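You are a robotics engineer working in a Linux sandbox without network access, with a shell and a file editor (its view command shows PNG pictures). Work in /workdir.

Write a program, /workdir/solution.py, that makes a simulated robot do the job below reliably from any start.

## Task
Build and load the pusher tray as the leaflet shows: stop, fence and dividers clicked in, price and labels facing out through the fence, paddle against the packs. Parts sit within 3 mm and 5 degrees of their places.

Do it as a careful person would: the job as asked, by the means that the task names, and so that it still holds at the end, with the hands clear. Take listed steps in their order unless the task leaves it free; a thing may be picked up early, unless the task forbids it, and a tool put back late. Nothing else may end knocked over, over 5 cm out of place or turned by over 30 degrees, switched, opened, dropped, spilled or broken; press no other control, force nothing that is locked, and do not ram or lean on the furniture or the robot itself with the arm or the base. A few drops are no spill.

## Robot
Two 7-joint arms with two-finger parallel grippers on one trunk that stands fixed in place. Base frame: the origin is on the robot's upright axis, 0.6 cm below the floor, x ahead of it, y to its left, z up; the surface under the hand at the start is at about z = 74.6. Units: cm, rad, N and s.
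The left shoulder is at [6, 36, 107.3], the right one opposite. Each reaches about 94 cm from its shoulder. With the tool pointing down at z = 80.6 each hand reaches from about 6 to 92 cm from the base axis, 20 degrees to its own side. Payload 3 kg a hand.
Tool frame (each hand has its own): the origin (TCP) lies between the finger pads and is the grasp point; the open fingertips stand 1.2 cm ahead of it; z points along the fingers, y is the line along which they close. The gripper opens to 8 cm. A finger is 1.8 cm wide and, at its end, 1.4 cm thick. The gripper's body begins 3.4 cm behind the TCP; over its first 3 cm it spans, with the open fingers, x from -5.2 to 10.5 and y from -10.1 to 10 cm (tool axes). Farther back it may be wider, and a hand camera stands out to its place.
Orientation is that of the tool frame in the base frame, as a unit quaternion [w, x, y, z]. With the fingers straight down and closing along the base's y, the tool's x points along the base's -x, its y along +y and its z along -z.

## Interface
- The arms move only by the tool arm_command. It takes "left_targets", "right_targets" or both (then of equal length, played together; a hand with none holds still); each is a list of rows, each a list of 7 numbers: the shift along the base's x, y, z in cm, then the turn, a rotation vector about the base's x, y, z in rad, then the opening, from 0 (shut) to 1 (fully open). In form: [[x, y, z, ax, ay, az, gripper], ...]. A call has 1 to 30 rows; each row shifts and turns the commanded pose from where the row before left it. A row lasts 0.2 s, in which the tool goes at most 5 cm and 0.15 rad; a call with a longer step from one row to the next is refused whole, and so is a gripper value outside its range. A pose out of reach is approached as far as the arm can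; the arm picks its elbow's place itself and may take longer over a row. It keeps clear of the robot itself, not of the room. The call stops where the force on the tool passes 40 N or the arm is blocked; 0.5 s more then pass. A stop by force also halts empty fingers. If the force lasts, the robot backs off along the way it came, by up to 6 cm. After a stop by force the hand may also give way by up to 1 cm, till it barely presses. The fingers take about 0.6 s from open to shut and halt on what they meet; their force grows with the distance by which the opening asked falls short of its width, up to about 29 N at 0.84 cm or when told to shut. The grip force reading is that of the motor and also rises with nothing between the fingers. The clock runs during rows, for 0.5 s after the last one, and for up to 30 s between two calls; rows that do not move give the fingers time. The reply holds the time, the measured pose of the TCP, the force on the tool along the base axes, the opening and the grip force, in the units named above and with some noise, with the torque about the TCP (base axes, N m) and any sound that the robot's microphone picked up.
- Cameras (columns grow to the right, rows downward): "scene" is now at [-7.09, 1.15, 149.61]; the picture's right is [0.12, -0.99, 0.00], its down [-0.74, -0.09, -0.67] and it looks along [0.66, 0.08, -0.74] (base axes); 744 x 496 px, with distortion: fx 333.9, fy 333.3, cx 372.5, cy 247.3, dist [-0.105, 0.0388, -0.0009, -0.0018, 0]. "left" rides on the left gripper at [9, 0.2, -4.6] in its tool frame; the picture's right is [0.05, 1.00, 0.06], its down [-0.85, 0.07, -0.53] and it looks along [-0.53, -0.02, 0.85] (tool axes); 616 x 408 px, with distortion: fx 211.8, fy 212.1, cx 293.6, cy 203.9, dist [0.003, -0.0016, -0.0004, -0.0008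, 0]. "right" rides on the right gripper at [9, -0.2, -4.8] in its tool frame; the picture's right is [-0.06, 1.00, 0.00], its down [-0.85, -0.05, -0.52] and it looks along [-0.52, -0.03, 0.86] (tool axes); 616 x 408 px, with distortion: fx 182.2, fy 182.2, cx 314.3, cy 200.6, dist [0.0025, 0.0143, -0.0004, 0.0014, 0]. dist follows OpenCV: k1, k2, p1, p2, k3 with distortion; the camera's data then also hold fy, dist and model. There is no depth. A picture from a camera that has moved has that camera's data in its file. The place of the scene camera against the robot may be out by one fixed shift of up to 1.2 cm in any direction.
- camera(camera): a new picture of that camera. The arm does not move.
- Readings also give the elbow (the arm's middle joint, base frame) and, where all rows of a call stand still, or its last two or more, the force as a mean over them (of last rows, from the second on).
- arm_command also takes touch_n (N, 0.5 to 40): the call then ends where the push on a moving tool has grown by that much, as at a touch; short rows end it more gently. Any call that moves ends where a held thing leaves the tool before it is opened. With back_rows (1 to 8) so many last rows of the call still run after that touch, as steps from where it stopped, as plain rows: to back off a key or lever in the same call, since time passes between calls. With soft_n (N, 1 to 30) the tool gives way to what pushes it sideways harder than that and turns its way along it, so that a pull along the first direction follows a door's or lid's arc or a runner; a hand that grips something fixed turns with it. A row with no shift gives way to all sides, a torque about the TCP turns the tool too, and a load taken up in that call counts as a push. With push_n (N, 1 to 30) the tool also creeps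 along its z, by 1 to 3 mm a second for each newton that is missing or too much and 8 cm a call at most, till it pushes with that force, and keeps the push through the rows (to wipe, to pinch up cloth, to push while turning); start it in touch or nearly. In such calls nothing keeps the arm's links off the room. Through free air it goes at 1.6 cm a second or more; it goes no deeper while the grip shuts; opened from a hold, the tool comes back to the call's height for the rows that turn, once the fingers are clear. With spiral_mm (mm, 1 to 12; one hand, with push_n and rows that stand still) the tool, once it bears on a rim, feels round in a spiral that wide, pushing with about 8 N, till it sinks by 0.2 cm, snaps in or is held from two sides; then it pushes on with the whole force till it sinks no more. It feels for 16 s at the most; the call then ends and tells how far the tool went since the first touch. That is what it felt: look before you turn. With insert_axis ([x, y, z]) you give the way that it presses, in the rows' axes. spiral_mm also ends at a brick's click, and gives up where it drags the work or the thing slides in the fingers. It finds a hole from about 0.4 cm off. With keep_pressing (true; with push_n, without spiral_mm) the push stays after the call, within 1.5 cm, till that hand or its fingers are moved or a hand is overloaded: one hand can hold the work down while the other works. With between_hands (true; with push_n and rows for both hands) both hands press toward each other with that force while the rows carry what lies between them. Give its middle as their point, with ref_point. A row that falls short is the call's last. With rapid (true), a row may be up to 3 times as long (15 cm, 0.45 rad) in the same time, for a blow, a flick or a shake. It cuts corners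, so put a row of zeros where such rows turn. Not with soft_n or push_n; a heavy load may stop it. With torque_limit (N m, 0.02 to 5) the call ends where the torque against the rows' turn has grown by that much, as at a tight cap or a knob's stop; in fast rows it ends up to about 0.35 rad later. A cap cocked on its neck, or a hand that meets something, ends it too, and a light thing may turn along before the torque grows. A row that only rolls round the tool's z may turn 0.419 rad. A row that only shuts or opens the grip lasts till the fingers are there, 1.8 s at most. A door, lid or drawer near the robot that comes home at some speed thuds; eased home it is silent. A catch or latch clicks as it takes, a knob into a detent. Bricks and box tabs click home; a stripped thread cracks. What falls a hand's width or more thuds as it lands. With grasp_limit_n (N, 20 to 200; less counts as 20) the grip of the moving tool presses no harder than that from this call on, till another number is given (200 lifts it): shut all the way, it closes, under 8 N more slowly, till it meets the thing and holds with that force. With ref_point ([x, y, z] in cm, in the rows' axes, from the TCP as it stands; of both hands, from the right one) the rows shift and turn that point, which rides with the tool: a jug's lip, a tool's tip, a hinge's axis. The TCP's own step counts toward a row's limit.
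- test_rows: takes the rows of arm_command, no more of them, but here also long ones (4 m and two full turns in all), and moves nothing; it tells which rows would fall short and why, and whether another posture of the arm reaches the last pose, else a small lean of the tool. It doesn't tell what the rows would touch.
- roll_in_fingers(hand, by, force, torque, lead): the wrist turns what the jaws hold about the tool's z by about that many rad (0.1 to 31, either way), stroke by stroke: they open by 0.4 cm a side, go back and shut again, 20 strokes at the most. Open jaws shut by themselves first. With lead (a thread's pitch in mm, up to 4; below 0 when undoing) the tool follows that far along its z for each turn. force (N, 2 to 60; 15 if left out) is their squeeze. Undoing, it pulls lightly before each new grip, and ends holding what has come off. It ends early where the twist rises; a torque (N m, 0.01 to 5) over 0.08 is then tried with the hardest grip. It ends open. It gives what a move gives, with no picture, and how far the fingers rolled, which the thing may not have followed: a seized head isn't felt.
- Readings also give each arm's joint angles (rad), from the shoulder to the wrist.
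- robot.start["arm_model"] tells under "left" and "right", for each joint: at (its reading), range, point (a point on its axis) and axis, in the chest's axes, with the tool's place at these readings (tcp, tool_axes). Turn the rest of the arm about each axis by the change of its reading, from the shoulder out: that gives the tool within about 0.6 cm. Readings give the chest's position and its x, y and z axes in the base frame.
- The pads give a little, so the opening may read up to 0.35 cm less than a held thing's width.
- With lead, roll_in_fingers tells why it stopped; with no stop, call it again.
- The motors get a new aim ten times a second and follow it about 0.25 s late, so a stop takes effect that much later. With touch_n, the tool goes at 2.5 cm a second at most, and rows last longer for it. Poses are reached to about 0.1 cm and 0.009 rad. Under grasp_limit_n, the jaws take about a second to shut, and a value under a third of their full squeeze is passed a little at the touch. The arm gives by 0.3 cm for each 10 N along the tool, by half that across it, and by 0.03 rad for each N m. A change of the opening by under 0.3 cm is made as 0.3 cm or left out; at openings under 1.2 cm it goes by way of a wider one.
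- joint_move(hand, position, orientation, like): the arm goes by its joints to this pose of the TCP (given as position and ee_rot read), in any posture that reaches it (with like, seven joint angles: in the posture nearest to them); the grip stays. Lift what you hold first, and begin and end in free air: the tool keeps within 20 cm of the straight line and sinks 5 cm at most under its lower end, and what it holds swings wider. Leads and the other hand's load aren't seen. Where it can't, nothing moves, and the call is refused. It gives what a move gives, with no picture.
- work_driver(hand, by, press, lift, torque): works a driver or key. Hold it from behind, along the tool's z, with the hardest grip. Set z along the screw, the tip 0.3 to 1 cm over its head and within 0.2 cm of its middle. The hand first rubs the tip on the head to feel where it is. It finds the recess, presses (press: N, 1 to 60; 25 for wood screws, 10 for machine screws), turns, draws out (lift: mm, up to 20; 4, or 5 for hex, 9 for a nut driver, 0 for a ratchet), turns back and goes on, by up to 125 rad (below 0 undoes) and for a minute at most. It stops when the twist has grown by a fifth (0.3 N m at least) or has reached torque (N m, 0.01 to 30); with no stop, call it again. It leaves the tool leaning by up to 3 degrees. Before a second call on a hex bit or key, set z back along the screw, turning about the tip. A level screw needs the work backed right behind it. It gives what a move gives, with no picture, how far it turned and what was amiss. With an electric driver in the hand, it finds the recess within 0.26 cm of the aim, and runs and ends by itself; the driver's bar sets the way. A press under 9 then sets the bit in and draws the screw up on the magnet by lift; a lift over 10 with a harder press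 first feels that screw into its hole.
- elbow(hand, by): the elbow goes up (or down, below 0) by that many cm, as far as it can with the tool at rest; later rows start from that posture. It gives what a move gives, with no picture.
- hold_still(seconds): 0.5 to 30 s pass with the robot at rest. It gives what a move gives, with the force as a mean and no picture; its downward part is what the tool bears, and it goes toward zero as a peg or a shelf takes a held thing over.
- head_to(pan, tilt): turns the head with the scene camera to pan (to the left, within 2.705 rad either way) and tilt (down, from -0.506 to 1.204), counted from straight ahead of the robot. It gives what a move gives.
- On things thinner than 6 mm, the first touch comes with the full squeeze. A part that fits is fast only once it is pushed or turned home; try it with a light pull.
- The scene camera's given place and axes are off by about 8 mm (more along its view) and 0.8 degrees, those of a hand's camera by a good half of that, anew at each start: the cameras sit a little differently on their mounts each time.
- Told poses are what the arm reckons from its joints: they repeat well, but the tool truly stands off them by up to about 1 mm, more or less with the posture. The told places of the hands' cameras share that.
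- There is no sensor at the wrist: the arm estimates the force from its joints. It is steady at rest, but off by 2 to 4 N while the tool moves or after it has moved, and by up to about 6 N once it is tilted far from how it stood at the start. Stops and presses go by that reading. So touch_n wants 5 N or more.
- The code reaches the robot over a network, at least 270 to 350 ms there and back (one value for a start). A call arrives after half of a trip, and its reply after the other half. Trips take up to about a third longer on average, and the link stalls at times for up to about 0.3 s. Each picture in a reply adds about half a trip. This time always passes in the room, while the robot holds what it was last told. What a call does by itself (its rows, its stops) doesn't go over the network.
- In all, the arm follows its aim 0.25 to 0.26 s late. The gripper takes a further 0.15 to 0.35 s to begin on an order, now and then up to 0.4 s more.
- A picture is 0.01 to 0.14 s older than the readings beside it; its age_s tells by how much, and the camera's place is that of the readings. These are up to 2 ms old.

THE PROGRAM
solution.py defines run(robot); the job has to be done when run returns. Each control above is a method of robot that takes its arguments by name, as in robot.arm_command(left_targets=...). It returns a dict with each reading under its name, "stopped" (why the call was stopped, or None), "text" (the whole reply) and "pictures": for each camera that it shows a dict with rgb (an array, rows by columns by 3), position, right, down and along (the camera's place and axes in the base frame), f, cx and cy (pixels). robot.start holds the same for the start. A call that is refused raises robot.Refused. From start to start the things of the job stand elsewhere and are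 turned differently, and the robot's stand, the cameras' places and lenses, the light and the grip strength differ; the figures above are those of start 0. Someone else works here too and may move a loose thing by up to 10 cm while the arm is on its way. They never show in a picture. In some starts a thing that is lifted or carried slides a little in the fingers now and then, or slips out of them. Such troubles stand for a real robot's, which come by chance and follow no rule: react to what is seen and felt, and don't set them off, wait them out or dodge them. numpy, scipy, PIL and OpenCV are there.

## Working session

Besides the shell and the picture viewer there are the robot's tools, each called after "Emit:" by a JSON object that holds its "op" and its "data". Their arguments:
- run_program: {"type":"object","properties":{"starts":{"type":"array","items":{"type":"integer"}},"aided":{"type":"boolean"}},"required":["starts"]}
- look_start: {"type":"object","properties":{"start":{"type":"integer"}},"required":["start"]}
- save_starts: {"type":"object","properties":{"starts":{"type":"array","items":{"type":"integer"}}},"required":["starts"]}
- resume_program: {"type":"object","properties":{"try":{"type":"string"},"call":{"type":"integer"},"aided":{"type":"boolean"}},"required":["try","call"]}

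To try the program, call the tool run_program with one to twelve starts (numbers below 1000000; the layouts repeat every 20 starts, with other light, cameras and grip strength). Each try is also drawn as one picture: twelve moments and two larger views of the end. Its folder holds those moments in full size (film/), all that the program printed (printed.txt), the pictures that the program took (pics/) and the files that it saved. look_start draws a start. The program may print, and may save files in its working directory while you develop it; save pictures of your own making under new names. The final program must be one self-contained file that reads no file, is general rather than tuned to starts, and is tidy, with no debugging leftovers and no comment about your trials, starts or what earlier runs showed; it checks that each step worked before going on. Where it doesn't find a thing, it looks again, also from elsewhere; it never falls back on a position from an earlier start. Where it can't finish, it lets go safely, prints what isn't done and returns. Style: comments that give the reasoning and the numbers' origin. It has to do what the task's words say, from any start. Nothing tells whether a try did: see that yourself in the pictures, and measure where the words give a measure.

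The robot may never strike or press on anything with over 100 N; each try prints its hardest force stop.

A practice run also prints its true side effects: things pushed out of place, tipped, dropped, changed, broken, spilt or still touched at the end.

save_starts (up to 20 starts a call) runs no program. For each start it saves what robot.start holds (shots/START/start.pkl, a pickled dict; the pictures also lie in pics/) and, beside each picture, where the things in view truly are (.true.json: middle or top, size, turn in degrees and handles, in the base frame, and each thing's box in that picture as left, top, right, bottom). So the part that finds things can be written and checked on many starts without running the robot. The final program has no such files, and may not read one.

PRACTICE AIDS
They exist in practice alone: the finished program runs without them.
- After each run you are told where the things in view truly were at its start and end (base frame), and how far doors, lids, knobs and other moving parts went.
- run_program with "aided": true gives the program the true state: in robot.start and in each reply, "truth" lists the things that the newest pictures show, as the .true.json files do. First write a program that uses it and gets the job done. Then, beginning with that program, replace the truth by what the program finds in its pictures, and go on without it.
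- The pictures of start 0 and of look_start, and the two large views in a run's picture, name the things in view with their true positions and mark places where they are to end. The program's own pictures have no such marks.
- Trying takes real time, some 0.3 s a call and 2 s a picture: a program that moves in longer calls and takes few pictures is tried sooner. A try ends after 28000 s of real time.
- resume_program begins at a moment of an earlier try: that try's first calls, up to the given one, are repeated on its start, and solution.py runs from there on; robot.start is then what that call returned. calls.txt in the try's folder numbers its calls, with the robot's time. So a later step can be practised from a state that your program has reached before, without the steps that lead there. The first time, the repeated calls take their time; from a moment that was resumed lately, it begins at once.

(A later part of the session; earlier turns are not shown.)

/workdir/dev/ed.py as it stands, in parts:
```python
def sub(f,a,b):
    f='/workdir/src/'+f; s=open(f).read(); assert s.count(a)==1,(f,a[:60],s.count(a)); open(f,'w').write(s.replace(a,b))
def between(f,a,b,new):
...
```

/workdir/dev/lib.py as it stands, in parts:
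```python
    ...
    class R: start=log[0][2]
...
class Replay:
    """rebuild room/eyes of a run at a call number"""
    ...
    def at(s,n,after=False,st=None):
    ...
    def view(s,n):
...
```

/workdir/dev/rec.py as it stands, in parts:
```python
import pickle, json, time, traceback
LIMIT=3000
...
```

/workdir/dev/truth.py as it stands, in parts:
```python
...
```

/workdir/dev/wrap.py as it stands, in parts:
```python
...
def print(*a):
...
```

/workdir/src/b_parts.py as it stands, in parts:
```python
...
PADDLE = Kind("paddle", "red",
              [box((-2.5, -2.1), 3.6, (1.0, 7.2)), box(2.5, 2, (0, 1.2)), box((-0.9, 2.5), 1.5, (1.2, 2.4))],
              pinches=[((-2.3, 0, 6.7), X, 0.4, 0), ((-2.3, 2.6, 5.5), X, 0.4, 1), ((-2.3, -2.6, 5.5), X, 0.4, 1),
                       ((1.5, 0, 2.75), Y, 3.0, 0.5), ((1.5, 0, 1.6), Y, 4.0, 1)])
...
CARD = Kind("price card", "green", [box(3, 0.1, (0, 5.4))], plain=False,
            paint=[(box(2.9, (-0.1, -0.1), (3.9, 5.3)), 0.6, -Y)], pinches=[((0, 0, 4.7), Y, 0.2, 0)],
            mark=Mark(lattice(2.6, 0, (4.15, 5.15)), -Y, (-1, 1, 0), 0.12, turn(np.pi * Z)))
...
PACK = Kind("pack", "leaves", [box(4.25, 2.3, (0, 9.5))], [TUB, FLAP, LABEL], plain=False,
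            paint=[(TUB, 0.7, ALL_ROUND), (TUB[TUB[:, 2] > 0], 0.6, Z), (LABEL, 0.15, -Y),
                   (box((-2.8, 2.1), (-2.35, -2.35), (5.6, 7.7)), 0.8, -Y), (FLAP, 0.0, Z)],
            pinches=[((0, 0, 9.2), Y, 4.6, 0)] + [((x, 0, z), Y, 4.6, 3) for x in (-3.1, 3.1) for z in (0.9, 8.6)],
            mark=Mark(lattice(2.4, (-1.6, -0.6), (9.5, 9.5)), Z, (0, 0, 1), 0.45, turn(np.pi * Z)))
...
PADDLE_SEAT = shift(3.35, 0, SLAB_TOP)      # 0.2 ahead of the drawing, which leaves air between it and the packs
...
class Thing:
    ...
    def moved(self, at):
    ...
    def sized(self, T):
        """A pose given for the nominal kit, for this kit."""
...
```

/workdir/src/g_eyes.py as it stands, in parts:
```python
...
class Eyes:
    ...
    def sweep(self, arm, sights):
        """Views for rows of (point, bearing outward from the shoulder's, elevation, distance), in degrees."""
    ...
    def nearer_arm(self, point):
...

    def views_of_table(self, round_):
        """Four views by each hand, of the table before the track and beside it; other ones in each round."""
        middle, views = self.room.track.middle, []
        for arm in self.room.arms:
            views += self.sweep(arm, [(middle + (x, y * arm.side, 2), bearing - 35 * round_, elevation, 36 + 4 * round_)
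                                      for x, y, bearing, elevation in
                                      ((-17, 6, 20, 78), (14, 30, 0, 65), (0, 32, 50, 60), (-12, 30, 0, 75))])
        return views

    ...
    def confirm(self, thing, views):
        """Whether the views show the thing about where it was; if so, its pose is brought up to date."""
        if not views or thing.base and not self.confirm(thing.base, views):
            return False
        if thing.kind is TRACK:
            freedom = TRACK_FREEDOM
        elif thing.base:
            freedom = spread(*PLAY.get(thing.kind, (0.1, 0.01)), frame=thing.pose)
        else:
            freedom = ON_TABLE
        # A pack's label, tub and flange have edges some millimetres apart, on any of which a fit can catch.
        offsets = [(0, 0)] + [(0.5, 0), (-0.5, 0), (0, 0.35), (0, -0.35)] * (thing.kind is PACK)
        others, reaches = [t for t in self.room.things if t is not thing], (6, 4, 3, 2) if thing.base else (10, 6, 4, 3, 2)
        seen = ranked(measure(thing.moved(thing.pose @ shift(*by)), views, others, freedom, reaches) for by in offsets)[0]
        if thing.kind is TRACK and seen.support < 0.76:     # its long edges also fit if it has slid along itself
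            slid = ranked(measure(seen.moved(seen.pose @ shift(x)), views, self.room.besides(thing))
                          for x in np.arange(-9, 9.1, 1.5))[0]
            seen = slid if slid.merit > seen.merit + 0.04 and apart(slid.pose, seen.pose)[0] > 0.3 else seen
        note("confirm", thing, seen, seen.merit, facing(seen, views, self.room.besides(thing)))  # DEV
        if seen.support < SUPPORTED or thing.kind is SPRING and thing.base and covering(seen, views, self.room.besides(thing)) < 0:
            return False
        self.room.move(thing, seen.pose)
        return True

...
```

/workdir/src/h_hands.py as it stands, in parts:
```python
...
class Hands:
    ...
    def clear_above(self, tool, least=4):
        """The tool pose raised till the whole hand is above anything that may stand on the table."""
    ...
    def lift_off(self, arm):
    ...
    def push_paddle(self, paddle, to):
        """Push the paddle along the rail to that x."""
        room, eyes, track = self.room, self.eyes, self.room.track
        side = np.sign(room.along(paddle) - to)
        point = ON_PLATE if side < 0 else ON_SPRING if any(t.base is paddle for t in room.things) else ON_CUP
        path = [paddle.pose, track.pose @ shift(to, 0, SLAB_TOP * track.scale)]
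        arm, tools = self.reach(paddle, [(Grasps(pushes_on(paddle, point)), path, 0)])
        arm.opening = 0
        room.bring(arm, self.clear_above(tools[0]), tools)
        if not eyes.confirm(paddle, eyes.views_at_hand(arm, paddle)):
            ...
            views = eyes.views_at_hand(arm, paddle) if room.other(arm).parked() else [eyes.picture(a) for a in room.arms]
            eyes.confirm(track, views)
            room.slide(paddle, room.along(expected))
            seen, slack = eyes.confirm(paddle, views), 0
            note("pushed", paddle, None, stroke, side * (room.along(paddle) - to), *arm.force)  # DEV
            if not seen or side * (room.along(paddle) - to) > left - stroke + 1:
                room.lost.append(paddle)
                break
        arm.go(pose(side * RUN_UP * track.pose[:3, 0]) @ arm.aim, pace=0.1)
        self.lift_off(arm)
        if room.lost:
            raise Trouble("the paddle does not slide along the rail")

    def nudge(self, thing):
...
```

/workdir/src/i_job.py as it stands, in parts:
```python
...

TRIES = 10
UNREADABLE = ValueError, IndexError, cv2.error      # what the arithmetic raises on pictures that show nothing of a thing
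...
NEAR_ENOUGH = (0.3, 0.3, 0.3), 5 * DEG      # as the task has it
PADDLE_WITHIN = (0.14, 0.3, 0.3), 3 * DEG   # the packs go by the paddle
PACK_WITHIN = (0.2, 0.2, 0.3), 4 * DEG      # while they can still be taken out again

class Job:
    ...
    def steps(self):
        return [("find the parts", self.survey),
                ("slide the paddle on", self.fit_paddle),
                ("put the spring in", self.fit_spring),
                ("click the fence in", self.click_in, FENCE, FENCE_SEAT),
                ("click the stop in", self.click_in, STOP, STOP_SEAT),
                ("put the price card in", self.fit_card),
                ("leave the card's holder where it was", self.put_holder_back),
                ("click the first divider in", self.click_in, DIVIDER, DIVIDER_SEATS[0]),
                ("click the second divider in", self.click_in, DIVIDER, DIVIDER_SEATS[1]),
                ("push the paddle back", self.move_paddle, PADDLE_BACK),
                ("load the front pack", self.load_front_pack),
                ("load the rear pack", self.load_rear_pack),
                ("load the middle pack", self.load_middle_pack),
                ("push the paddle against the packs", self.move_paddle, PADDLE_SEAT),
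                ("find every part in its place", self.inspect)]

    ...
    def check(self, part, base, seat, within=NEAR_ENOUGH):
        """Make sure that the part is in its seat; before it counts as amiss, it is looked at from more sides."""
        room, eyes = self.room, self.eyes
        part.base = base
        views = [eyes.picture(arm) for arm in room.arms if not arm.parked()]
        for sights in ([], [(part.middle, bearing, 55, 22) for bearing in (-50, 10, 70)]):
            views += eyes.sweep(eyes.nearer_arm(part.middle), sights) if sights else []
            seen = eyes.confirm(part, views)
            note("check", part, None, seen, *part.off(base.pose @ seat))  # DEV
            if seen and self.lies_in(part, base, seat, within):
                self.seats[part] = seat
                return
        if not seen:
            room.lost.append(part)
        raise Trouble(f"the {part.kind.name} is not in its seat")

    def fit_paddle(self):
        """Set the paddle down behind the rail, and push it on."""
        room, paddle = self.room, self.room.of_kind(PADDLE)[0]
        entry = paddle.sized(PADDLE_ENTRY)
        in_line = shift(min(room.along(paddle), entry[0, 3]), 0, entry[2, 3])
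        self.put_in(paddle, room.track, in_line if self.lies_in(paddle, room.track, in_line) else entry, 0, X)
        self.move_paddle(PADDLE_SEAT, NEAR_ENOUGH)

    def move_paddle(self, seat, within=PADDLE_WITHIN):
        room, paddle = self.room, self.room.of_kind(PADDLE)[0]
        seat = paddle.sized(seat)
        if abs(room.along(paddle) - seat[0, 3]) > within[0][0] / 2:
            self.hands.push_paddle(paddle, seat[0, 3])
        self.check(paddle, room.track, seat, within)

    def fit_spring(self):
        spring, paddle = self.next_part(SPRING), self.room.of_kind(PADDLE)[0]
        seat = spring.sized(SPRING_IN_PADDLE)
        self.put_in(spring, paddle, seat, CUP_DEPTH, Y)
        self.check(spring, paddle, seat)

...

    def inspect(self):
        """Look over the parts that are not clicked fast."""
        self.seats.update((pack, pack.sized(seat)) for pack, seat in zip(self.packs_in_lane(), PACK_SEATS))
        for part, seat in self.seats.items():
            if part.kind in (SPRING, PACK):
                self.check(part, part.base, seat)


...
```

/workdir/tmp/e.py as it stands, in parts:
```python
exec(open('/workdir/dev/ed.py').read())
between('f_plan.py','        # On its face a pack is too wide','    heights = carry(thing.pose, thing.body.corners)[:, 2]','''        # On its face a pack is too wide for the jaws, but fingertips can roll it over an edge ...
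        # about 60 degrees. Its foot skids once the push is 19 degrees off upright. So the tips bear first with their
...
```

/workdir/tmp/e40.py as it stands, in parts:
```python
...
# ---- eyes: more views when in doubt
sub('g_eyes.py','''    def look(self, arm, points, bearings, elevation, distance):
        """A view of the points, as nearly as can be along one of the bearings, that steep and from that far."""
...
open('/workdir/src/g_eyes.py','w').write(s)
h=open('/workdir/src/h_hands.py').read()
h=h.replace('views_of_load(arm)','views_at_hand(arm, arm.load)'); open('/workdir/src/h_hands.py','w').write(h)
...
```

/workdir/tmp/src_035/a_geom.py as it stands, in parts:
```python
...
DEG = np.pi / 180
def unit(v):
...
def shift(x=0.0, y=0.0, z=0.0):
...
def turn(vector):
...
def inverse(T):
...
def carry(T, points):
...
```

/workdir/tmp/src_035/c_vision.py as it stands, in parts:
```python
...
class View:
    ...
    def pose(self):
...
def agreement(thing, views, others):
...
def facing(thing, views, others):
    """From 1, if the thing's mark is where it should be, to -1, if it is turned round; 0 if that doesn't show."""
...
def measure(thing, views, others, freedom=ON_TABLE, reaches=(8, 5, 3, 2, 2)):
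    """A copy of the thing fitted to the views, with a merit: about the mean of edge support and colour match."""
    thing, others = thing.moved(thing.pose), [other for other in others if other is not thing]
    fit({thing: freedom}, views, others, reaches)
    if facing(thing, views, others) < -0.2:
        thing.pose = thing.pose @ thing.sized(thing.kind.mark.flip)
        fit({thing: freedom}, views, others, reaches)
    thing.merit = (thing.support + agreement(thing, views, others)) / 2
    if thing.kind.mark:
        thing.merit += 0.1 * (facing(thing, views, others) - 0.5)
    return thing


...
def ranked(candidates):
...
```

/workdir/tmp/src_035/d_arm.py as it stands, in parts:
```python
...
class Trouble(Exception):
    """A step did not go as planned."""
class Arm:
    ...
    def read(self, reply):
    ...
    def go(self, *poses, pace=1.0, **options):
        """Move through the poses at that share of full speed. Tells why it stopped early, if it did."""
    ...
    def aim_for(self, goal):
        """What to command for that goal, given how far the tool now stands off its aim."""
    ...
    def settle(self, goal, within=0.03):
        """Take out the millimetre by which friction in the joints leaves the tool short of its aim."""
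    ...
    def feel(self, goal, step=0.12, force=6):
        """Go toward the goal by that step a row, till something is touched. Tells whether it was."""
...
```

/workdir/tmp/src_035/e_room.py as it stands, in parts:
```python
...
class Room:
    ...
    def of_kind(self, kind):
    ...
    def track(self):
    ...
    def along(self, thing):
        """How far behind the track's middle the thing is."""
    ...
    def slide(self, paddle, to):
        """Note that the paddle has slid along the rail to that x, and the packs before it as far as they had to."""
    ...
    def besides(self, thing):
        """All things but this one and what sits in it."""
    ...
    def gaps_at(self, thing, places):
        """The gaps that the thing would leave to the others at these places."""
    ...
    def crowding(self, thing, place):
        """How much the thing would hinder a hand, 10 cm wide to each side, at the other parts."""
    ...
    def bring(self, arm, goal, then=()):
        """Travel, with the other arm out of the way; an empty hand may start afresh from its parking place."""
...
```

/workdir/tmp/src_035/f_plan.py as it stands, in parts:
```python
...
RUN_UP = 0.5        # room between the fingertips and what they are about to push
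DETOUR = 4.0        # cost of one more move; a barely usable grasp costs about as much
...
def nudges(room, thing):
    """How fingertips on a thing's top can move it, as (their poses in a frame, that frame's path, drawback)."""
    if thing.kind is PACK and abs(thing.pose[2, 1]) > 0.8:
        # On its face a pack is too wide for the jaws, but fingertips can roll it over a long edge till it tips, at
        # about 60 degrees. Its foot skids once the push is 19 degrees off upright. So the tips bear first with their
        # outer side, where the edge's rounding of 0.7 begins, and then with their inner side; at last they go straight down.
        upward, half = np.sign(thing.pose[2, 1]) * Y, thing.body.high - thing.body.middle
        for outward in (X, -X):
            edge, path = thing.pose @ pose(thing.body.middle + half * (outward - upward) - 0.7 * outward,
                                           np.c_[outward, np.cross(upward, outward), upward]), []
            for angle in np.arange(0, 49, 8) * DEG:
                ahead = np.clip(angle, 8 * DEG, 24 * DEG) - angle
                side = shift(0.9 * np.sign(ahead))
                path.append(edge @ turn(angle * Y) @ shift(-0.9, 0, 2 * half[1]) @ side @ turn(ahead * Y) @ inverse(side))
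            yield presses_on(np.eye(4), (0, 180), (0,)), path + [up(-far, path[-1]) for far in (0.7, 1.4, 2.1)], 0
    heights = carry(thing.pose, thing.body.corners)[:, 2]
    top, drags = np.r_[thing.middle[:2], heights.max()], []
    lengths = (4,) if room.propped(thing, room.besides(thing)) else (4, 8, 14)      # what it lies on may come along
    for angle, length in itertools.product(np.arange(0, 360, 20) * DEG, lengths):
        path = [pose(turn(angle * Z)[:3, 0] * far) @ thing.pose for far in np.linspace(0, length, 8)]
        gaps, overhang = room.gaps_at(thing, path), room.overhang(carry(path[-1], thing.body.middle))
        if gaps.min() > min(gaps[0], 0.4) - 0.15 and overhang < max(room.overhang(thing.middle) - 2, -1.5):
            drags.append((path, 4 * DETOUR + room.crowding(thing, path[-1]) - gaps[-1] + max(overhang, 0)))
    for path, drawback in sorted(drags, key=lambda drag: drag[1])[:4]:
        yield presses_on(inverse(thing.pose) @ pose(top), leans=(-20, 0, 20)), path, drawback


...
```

View /workdir/tmp/m.png

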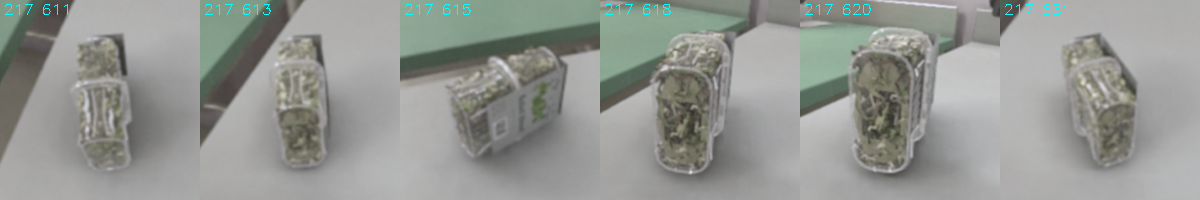

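```bash
cd /workdir && sed -n '/^def facing/,/^def covering/p;/^def find/,/^def ranked/p' src/c_vision.py; sed -n '/def crowding/,/^$/p' src/e_room.py; cat > tmp/t47.py <<'E'
exec(open('/workdir/dev/lib.py').read())
from multiprocessing import Pool
exec(os.environ.get('PRE',''))
def one(a):
    r=Replay(a[0]); out=[]
    for n,right in a[1]:
        x=[x for x in r.states if x[1]==n and x[2]=='search'][0]; R=r.at(n,False,x); th=R.things[x[3]]
        ks=[k for k in range(n,n-14,-1) if r.calls[k][0]=='camera'][:4]; views=[r.view(k) for k in ks]; o=R.besides(th); s='%s %d'%(a[0],n)
        F=shift(z=th.body.high[2])@turn(np.pi*Y); M=[]
        for T in ([x[5],x[5]@F] if right else [x[5]@F,x[5]]):
            m=ranked(measure(th.moved(T@shift(0,y,z)),views,o) for y,z in((0,0),(0,.5),(0,-.5),(.3,0),(-.3,0)))[0]; M.append(m.merit)
            s+=' | sup %.2f agr %.2f fac %5.2f'%(m.support,agreement(m,views,o),facing(m,views,o))
        out.append(s+'  d %.2f'%(M[0]-M[1]))
    return out
C=[('039:217',[(578,1),(597,0),(615,0),(644,0),(683,0),(721,1)]),('036:205',[(546,1),(642,0),(682,0),(722,0),(742,1)]),('033:3',[(784,1),(852,1)]),('033:7',[(545,1),(587,1),(686,0)])]
with Pool(2) as p: print('\n'.join(sum(p.map(one,C),[])))
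E
OMP_NUM_THREADS=1 python tmp/t47.py
```

```text
def facing(thing, views, others):
    """From 1, if the thing's mark is where it should be, to -1, if it is turned round; 0 if that doesn't show."""
    mark, contrasts = thing.kind.mark, []
    for view in views if mark else ():
        patches = [carry(thing.pose @ thing.sized(T), mark.patch * thing.scale) for T in (np.eye(4), mark.flip)]
        shown = view.sees(patches[0], others) & view.sees(patches[1], others)
        if thing.kind is FENCE:     # it takes on the tint of what lies behind it
            shown &= sample(view.outline(others), view.project(np.array(patches))).max(axis=0) == 0
        towards = unit(view.eye - thing.middle) @ thing.pose[:3, :3] @ mark.normal
        if shown.mean() > (0.18 if thing.kind is CARD else 0.5) and abs(towards) > 0.45:
            here, flipped = [np.median(tint(mark.weights, sample(view.rgb, view.project(patch[shown])))) / mark.contrast
                             for patch in patches]
            # The card's two patches lie back to back, and only the nearer one shows.
            contrasts.append(np.sign(towards) * (2 * here - 1) if thing.kind is CARD else here - flipped)
    return np.clip(np.median(contrasts), -1, 1) if contrasts else 0


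def covering(spring, views, others):
def find(thing, rests, area, views, others, freedom=ON_TABLE):
    """Copies of the thing at the places in the area where the views show the like of it, best first."""
    height = carry(thing.sized(rests[0]), thing.body.middle)[2]
    others = [other for other in others if other is not thing]
    candidates = []
    for spot in likely_spots(thing, height, area, views, others):
        near = best_views(spot + height * Z, views)
        candidates += [measure(thing.moved(T), near, others, freedom) for T in guesses(thing, rests, spot, near, others)]
    return ranked(candidates)


def ranked(candidates):
    def crowding(self, thing, place):
        """How much the thing would hinder a hand, 10 cm wide to each side, at the other parts."""
        middle = carry(place, thing.body.middle)
        return sum(max(0, 17 - t.gap(middle)) / 2 for t in self.things
                   if t is not thing and t.kind in (TRACK, PADDLE, SPRING, FENCE, STOP, CARD, DIVIDER))

039:217 578 | sup 0.42 agr 0.77 fac  0.30 | sup 0.39 agr 0.74 fac  0.21  d 0.04
039:217 597 | sup 0.60 agr 0.80 fac  0.00 | sup 0.61 agr 0.81 fac  0.00  d -0.00
039:217 615 | sup 0.49 agr 0.67 fac  0.24 | sup 0.44 agr 0.65 fac  0.74  d -0.02
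039:217 644 | sup 0.51 agr 0.72 fac -0.15 | sup 0.42 agr 0.73 fac  1.00  d -0.08
039:217 683 | sup 0.51 agr 0.72 fac -0.12 | sup 0.41 agr 0.72 fac  0.43  d -0.01
039:217 721 | sup 0.61 agr 0.70 fac  1.00 | sup 0.46 agr 0.58 fac  0.34  d 0.20
036:205 546 | sup 0.67 agr 0.88 fac  1.00 | sup 0.58 agr 0.65 fac  0.80  d 0.18
036:205 642 | sup 0.46 agr 0.86 fac  0.00 | sup 0.40 agr 0.85 fac  0.93  d -0.06
036:205 682 | sup 0.48 agr 0.85 fac -0.07 | sup 0.46 agr 0.84 fac  1.00  d -0.10
036:205 722 | sup 0.51 agr 0.85 fac  0.05 | sup 0.42 agr 0.85 fac  0.16  d 0.05
036:205 742 | sup 0.45 agr 0.82 fac  0.27 | sup 0.50 agr 0.76 fac  0.10  d 0.02
033:3 784 | sup 0.54 agr 0.77 fac  0.77 | sup 0.57 agr 0.89 fac -0.30  d 0.03
033:3 852 | sup 0.60 agr 0.90 fac -0.17 | sup 0.48 agr 0.57 fac  0.01  d 0.23
033:7 545 | sup 0.67 agr 0.83 fac  0.61 | sup 0.47 agr 0.63 fac  0.71  d 0.19
033:7 587 | sup 0.70 agr 0.84 fac  0.00 | sup 0.59 agr 0.83 fac  0.00  d 0.06
033:7 686 | sup 0.45 agr 0.66 fac  0.00 | sup 0.57 agr 0.74 fac  0.00  d -0.10
```

```bash
cd /workdir && python - <<'E'
exec(open('dev/ed.py').read())
sub('c_vision.py',"""        if shown.mean() > (0.18 if thing.kind is CARD else 0.5) and abs(towards) > 0.45:
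""","""        if shown.mean() > (0.18 if thing.kind is CARD else 0.5) and (towards if thing.kind is PACK else abs(towards)) > 0.45:
""")
sub('c_vision.py',"""    if thing.kind.mark:
        thing.merit +=""","""    if thing.kind.mark and (thing.kind is not PACK or thing.pose[2, 2] > 0.7):      # a pack's foot can pass for its flap
        thing.merit +=""")
sub('f_plan.py',"""        gaps, overhang = room.gaps_at(thing, path), room.overhang(carry(path[-1], thing.body.middle))
""","""        end = carry(path[-1], thing.body.middle)
        gaps, overhang = room.gaps_at(thing, path), room.overhang(end)
""")
sub('f_plan.py',"""            drags.append((path, 4 * DETOUR + room.crowding(thing, path[-1]) - gaps[-1] + max(overhang, 0)))
""","""            # A hand can turn most freely about half a metre from its shoulder.
            stretch = abs(min(np.linalg.norm((end - arm.shoulder)[:2]) for arm in room.arms) - 50) / 3
            drags.append((path, 4 * DETOUR + room.crowding(thing, path[-1]) - gaps[-1] + max(overhang, 0) + stretch))
""")
sub('g_eyes.py',"""        if not views or thing.base and not self.confirm(thing.base, views):
            return False
""","""        # A part in the tray is measured against the track; a holder need not show as well as what it holds.
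        if not views or thing.base and not self.confirm(thing.base, views) and thing.carrier is self.room.track:
            return False
""")
sub('g_eyes.py',"""    def views_of_table(self""","""    def views_round(self, thing):
        return self.sweep(self.nearer_arm(thing.middle), [(thing.middle, bearing, 55, 22) for bearing in (-50, 10, 70)])

    def views_of_table(self""")
sub('i_job.py',"TRIES = 10","TRIES = 16")
sub('i_job.py',"""PADDLE_WITHIN = (0.14, 0.3, 0.3), 3 * DEG   # the packs go by the paddle
""","")
sub('i_job.py',"""        for sights in ([], [(part.middle, bearing, 55, 22) for bearing in (-50, 10, 70)]):
            views += eyes.sweep(eyes.nearer_arm(part.middle), sights) if sights else []
""","""        for in_doubt in (False, True):
            views += eyes.views_round(part) if in_doubt else []
""")
sub('i_job.py',"self.move_paddle(PADDLE_SEAT, NEAR_ENOUGH)","self.move_paddle(PADDLE_SEAT)")
between('i_job.py',"    def move_paddle","    def fit_spring",'''    def move_paddle(self, seat):
        room, paddle = self.room, self.room.of_kind(PADDLE)[0]
        seat = paddle.sized(seat)
        if abs(room.along(paddle) - seat[0, 3]) > 0.15:
            self.hands.push_paddle(paddle, seat[0, 3])
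        self.check(paddle, room.track, seat)

''')
sub('i_job.py','''("push the paddle against the packs", self.move_paddle, PADDLE_SEAT)''','''("push the paddle against the packs", self.close_up)''')
sub('i_job.py',"""    def inspect(self):""",'''    def close_up(self):
        """The paddle can't be pulled back from the packs; so it is stopped short, and measured with the hands away."""
        room, hands, paddle = self.room, self.hands, self.room.of_kind(PADDLE)[0]
        seat = paddle.sized(PADDLE_SEAT)
        arm, bearing = hands.push_paddle(paddle, min(seat[0, 3] + 0.45, room.along(paddle) - 0.01))
        for _ in range(3):
            if not self.eyes.confirm(paddle, self.eyes.views_round(paddle)) or room.along(paddle) < seat[0, 3] + 0.08:
                break
            hands.push_on(arm, room.track.pose @ bearing, (seat[0, 3] - room.along(paddle)) * room.track.pose[:3, 0])
            bearing = shift(seat[0, 3] - room.along(paddle)) @ bearing
            room.slide(paddle, seat[0, 3])
        self.check(paddle, room.track, seat)

    def inspect(self):''')
sub('h_hands.py','''        """Push the paddle along the rail to that x."""''','''        """Push the paddle along the rail to that x. Gives the arm, and its pose at the paddle in the track's frame."""''')
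sub('h_hands.py',"""        arm.go(pose(side * RUN_UP * track.pose[:3, 0]) @ arm.aim, pace=0.1)
        self.lift_off(arm)
        if room.lost:
            raise Trouble("the paddle does not slide along the rail")
""",'''        bearing = shift(-side * slack) @ inverse(track.pose) @ arm.pose
        arm.go(pose(side * (RUN_UP - slack) * track.pose[:3, 0]) @ arm.aim, pace=0.1)
        self.lift_off(arm)
        if room.lost:
            raise Trouble("the paddle does not slide along the rail")
        return arm, bearing

    def push_on(self, arm, tool, stroke):
        """Go back to the tool pose at which a push ended, and push on by that stroke."""
        start = pose(-RUN_UP * unit(stroke)) @ tool
        arm.opening = 0
        self.room.bring(arm, self.clear_above(start), [start])
        if arm.feel(arm.aim_for(start), step=0.4):
            raise Trouble("the fingertips do not get behind the paddle")
        arm.settle(start)
        arm.feel(arm.aim_for(pose(stroke) @ tool), 0.15, 12)
        arm.go(arm.aim_for(start), pace=0.1)
        self.lift_off(arm)
''')
E
sed -n '/    def settle/,/    def can_follow/p' src/d_arm.py | head -50; sed -n '/def slide/,/^$/p' src/e_room.py; sh dev/n.sh 039:212 520 545 | cut -c1-100 | grep -v "confirm track"; sh dev/n.sh 039:214 425 470 | cut -c1-100 | grep -v "confirm track"
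```

```text
    def settle(self, goal, within=0.03):
        """Take out the millimetre by which friction in the joints leaves the tool short of its aim."""
        for _ in range(5):
            distance, angle = apart(self.pose, goal)
            if max(distance, 8 * angle) < within or distance > 0.6:
                break
            self.go(stepped(self.aim, 0.8 * step_between(self.pose, goal)))

    def feel(self, goal, step=0.12, force=6):
        """Go toward the goal by that step a row, till something is touched. Tells whether it was."""
        for _ in range(4):
            before = self.pose
            if not self.go(goal, pace=step / ROW_CM, touch_n=force):
                return False
            # The force is only estimated, so a touch counts once the tool can't get on.
            if apart(before, self.pose)[0] < 0.1 or self.load and not self.holding():
                break
        return True
    def slide(self, paddle, to):
        """Note that the paddle has slid along the rail to that x, and the packs before it as far as they had to."""
        packs = sorted((pack for pack in self.of_kind(PACK) if pack.base), key=self.along, reverse=True)
        for number, thing in enumerate([paddle, *packs]):
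            ahead = (PACK_TO_PADDLE + (number - 1) * PACK_PITCH) * thing.scale
            far = min(to - ahead - self.along(thing), 0) if number else to - self.along(thing)
            self.move(thing, pose(far * self.track.pose[:3, 0]) @ thing.pose)

 522 1047 confirm paddle sup 0.70 moved 0.01 0.2 err(-0.05 -0.04 -0.10|0 t0) 0.80 0.00
 530 1068 confirm paddle sup 0.39 moved 0.05 0.1 err(-0.13 -0.09 -0.09|0 t0) 0.61 0.00
 530 1068 pushed paddle 2.50 2.34 1.20 1.50 0.80
 533 !!! Trouble: the paddle does not slide along the rail
 545 1100 confirm paddle sup 0.73 moved 0.05 0.2 err(-0.05 -0.08 -0.09|0 t0) 0.84 0.00
 545 1100 reach paddle 8.42
 429 898 touch 0.05 -0.01 0.26
 436 905 pressed divider 0.00 -3.80 2.60 30.20 0.14 -0.07 -0.03
 438 908 reach divider 0.11
 444 917 touch 0.03 0.02 0.51
 444 917 pressed divider 0.00 0.00 -2.30 0.80 0.00 0.00 0.00
 446 !!! Trouble: the divider did not click
 456 935 search divider sup 0.67 mer 0.73 err(-0.04 0.13 -0.04|2 t1) 
 456 935 plan divider 0.94 -1.00 1.00 0.00
 461 976 confirm divider sup 0.68 moved 0.29 0.1 err(-0.08 -0.16 -0.04|2 t1) 0.81 0.00
 463 980 confirm divider sup 0.72 moved 0.07 0.2 err(-0.02 -0.13 -0.04|2 t1) 0.84 0.00
 467 989 grip divider 0.00 0.66 0.62 0.04 -0.00 0.05
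```

```bash
cd /workdir && sh dev/build.sh && python -c "import ast;ast.parse(open('solution.py').read())" && wc -l src/*.py solution.py && cat dev/build.sh dev/final.sh dev/head.txt
```

```text
   149 src/a_geom.py
   182 src/b_parts.py
   427 src/c_vision.py
   237 src/d_arm.py
   207 src/e_room.py
   214 src/f_plan.py
   400 src/g_eyes.py
   352 src/h_hands.py
   233 src/i_job.py
  2502 solution.py
  4903 total
#!/bin/sh
cd /workdir; for f in src/*.py dev/truth.py dev/rec.py dev/wrap.py $@; do cat $f; echo; echo; done > solution.py; python -m py_compile solution.py
#!/bin/sh
cd /workdir; python - <<'P'
import glob
parts=[''.join(l for l in open(f) if not l.rstrip().endswith('# DEV')).strip('\n') for f in sorted(glob.glob('src/*.py'))]
s=open('dev/head.txt').read()+'\n\n\n'.join(parts)+'\n'
assert 'DEV' not in s and 'note(' not in s and 'TEST' not in s
open('solution.py','w').write(s)
P
python -m py_compile solution.py; wc solution.py
"""Builds and loads the pusher tray.

The parts are found by fitting models of their shapes and colours to the pictures of all three
cameras, whose small mounting errors are measured on the way. Each part is then picked up, turned
or passed to the other hand if need be, measured in the fingers against the track, and lowered into
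its seat by feel. Fence, stop and dividers are pressed till they are heard to click; the other parts
are checked by eye. A step that goes wrong starts over from what is then seen.
"""
```

```bash
cd /workdir && cat src/i_job.py
```

```text
# ---------------------------------------------------------------------------------------------
# The job, in the leaflet's order
# ---------------------------------------------------------------------------------------------

TRIES = 16
UNREADABLE = ValueError, IndexError, cv2.error      # what the arithmetic raises on pictures that show nothing of a thing
# How far a part may be off its seat: along the track, across it and in height; and by what angle.
NEAR_ENOUGH = (0.3, 0.3, 0.3), 5 * DEG      # as the task has it
PACK_WITHIN = (0.2, 0.2, 0.3), 4 * DEG      # while they can still be taken out again


class Job:
    def __init__(self, robot):
        self.robot = robot
        self.room = Room([Arm(robot, name, self.listen) for name in ("left", "right")], 74.2)
        self.eyes = Eyes(robot, self.room)
        self.hands = Hands(self.room, self.eyes)
        self.clicked = False    # whether the part last put in has been heard to click
        self.seats = {}         # each part in the tray, with its seat in its base
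        self.homes = {}         # each holder that was moved, with where it stood
        self.surveys = 0

    def listen(self, reply):
        self.clicked |= any(sound in str(reply.get("heard")) for sound in ("snap", "click"))
        for arm in self.room.arms:
            arm.read(reply)
            if arm.holding():
                self.room.move(arm.load, arm.pose @ arm.hold)

    def steps(self):
        return [("find the parts", self.survey),
                ("slide the paddle on", self.fit_paddle),
                ("put the spring in", self.fit_spring),
                ("click the fence in", self.click_in, FENCE, FENCE_SEAT),
                ("click the stop in", self.click_in, STOP, STOP_SEAT),
                ("put the price card in", self.fit_card),
                ("leave the card's holder where it was", self.put_holder_back),
                ("click the first divider in", self.click_in, DIVIDER, DIVIDER_SEATS[0]),
                ("click the second divider in", self.click_in, DIVIDER, DIVIDER_SEATS[1]),
                ("push the paddle back", self.move_paddle, PADDLE_BACK),
                ("load the front pack", self.load_front_pack),
                ("load the rear pack", self.load_rear_pack),
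                ("load the middle pack", self.load_middle_pack),
                ("push the paddle against the packs", self.close_up),
                ("find every part in its place", self.inspect)]

    def attempt(self, step, *arguments):
        """Do a step, starting over from what is then seen whenever it goes wrong. Tells whether it is done."""
        for _ in range(TRIES):
            try:
                self.eyes.find_lost()
                step(*arguments)
                return True
            except (Trouble, self.robot.Refused, *UNREADABLE) as trouble:
                print(f"Trouble: {trouble}")
                self.hands.back_off()
        return False

    def finish(self):
        """Leave whatever is still held on the table, and take the hands away."""
        for arm in self.room.arms:
            if arm.load:
                self.hands.get_rid_of_load(arm)
        for arm in self.room.arms:
            self.room.park(arm)

    def survey(self):
        room, eyes = self.room, self.eyes
        for arm in room.arms:       # first above the leaflet's height, wherever it may stand
            arm.go(pose((min(arm.aim[0, 3], 52), arm.aim[1, 3], 112), arm.aim[:3, :3]))
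            room.park(arm)
        eyes.find_track_and_leaflet()
        self.surveys += 1
        views = eyes.calibrate(self.surveys - 1)
        page = carry(room.things[1].pose, room.things[1].look.points)
        eyes.find_leaflet([room.things[1].middle], sorted(views, key=lambda view: -view.sees(page).mean())[:7])
        eyes.find_parts(views)
        note("survey", None, None)  # DEV

    def next_part(self, kind):
        """The part of that kind to go on with: one that has been begun, else the nearest to the track."""
        parts = [part for part in self.room.of_kind(kind) if part not in self.seats]
        return min(parts, key=lambda part: (not self.room.holder(part), self.room.track.gap(part.middle)))

    def lies_in(self, part, base, seat, within=NEAR_ENOUGH):
        off = carry(inverse(base.pose), part.middle) - carry(seat, part.body.middle)
        return not self.room.holder(part) and np.linalg.norm(off / within[0]) < 1 and part.off(base.pose @ seat)[1] < within[1]

    def bring_over(self, part, base, seat, depth):
        """Hold the part above its seat. Gives the arm, and the place, as the part is turned to go there."""
        move = self.hands.fetch(part, lambda: ([base.pose @ seat @ way for way in part.kind.ways], 0))
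        seat = min((seat @ way for way in part.kind.ways), key=lambda T: apart(base.pose @ T, move.place)[1])
        self.hands.hold_over(move.arm, base, seat, depth)
        return move.arm, base.pose @ seat

    def put_in(self, part, base, seat, depth, across):
        """Set the part into a seat of that depth, unless it is there already."""
        if not self.lies_in(part, base, seat):
            arm, place = self.bring_over(part, base, seat, depth)
            self.clicked = False
            self.hands.lower_into(arm, place, depth, across)
            self.hands.release(arm, place, base)
        part.base = base

    def check(self, part, base, seat, within=NEAR_ENOUGH):
        """Make sure that the part is in its seat; before it counts as amiss, it is looked at from more sides."""
        room, eyes = self.room, self.eyes
        part.base = base
        views = [eyes.picture(arm) for arm in room.arms if not arm.parked()]
        for in_doubt in (False, True):
            views += eyes.views_round(part) if in_doubt else []
            seen = eyes.confirm(part, views)
            note("check", part, None, seen, *part.off(base.pose @ seat))  # DEV
            if seen and self.lies_in(part, base, seat, within):
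                self.seats[part] = seat
                return
        if not seen:
            room.lost.append(part)
        raise Trouble(f"the {part.kind.name} is not in its seat")

    def fit_paddle(self):
        """Set the paddle down behind the rail, and push it on."""
        room, paddle = self.room, self.room.of_kind(PADDLE)[0]
        entry = paddle.sized(PADDLE_ENTRY)
        in_line = shift(min(room.along(paddle), entry[0, 3]), 0, entry[2, 3])
        self.put_in(paddle, room.track, in_line if self.lies_in(paddle, room.track, in_line) else entry, 0, X)
        self.move_paddle(PADDLE_SEAT)

    def move_paddle(self, seat):
        room, paddle = self.room, self.room.of_kind(PADDLE)[0]
        seat = paddle.sized(seat)
        if abs(room.along(paddle) - seat[0, 3]) > 0.15:
            self.hands.push_paddle(paddle, seat[0, 3])
        self.check(paddle, room.track, seat)

    def fit_spring(self):
        spring, paddle = self.next_part(SPRING), self.room.of_kind(PADDLE)[0]
        seat = spring.sized(SPRING_IN_PADDLE)
        self.put_in(spring, paddle, seat, CUP_DEPTH, Y)
        self.check(spring, paddle, seat)

    def click_in(self, kind, seat):
        """Set a part into its socket, let go and press it home: in the middle, and if need be toward the ends."""
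        part = self.next_part(kind)
        along, across = (X, Y) if kind is DIVIDER else (Y, X)
        self.put_in(part, self.room.track, part.sized(seat), SLAB_TOP - SOCKET_FLOOR, across)
        top = part.body.corners[part.body.corners[:, 2] > part.body.high[2] - 0.01]
        for share in (0, 0.6, -0.6):
            if not self.clicked:
                self.hands.press(part, top.mean(axis=0) + share * (top @ along).max() * along, lambda: self.clicked)
        if not self.clicked:
            part.base = None
            self.room.lost.append(part)
            raise Trouble(f"the {kind.name} did not click")
        self.seats[part], self.clicked = part.sized(seat), False

    def fit_card(self):
        room, hands, card = self.room, self.hands, self.next_part(CARD)
        seat = card.sized(CARD_SEAT)
        if card.base and card.base.kind is CARD_HOLDER:
            under_way = room.holder(card.base)
            if not under_way and not self.eyes.read_card(card):
                room.lost.append(card)
                raise Trouble("the price card is not to be read")
            # A card can't be laid down for the other hand, but it can be taken there in its holder.
            if under_way or not within_one_reach(room, card, room.track.pose @ seat):
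                self.homes.setdefault(card.base, card.base.pose)
                hands.set_down(hands.fetch(card.base, lambda: handing_places(room, card, room.track.pose @ seat)))
        self.put_in(card, room.track, seat, SLOT_DEPTH * card.scale, Y)
        self.check(card, room.track, seat)

    def put_holder_back(self):
        for holder, home in self.homes.items():
            self.hands.set_down(self.hands.fetch(holder, lambda: ([home], 0)))

    def load_pack(self, x, clear=0.0, beyond=0.0):
        """Stand a pack in the lane at x. It is lowered at x + clear, off the fence or paddle, and moved to x + beyond."""
        pack, track = self.next_part(PACK), self.room.track
        seat, depth = pack.sized(PACK_SEATS[0]), LANE_DEPTH * pack.scale
        seat[0, 3] = x
        if not self.lies_in(pack, track, seat, PACK_WITHIN):
            arm, place = self.bring_over(pack, track, shift(clear) @ seat, depth)
            self.hands.lower_into(arm, place, depth, Y)
            tool = track.pose @ shift(beyond) @ seat @ inverse(arm.hold)
            tool[2, 3] = arm.pose[2, 3] + 0.08
            arm.go(up(0.15, arm.aim), tool, pace=0.04)
            arm.settle(tool)
            self.hands.release(arm, track.pose @ seat, track)
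        self.check(pack, track, seat, PACK_WITHIN)

    def packs_in_lane(self):
        return sorted((part for part in self.seats if part.kind is PACK), key=self.room.along)

    def load_front_pack(self):
        # The light track yields, so 2 mm too far bring the pack up to the fence whatever the cameras' error.
        self.load_pack(PACK_SEATS[0][0, 3] * self.room.track.scale, 0.5, -0.2)

    def load_rear_pack(self):
        paddle = self.room.of_kind(PADDLE)[0]
        self.load_pack(self.room.along(paddle) - PACK_TO_PADDLE * paddle.scale - 0.05, -0.5)

    def load_middle_pack(self):
        self.load_pack(np.mean([self.room.along(pack) for pack in self.packs_in_lane()]))

    def close_up(self):
        """The paddle can't be pulled back from the packs; so it is stopped short, and measured with the hands away."""
        room, hands, paddle = self.room, self.hands, self.room.of_kind(PADDLE)[0]
        seat = paddle.sized(PADDLE_SEAT)
        arm, bearing = hands.push_paddle(paddle, min(seat[0, 3] + 0.45, room.along(paddle) - 0.01))
        for _ in range(3):
            if not self.eyes.confirm(paddle, self.eyes.views_round(paddle)) or room.along(paddle) < seat[0, 3] + 0.08:
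                break
            hands.push_on(arm, room.track.pose @ bearing, (seat[0, 3] - room.along(paddle)) * room.track.pose[:3, 0])
            bearing = shift(seat[0, 3] - room.along(paddle)) @ bearing
            room.slide(paddle, seat[0, 3])
        self.check(paddle, room.track, seat)

    def inspect(self):
        """Look over the parts that are not clicked fast."""
        self.seats.update((pack, pack.sized(seat)) for pack, seat in zip(self.packs_in_lane(), PACK_SEATS))
        for part, seat in self.seats.items():
            if part.kind in (SPRING, PACK):
                self.check(part, part.base, seat)


def run(robot):
    job = Job(robot)
    steps = job.steps()
    while steps and job.attempt(*steps[0][1:]):
        steps.pop(0)
    job.room.lost.clear()
    job.attempt(job.finish)
    print("Not done: " + "; ".join(name for name, *_ in steps) if steps else "The tray is built and loaded.")
```

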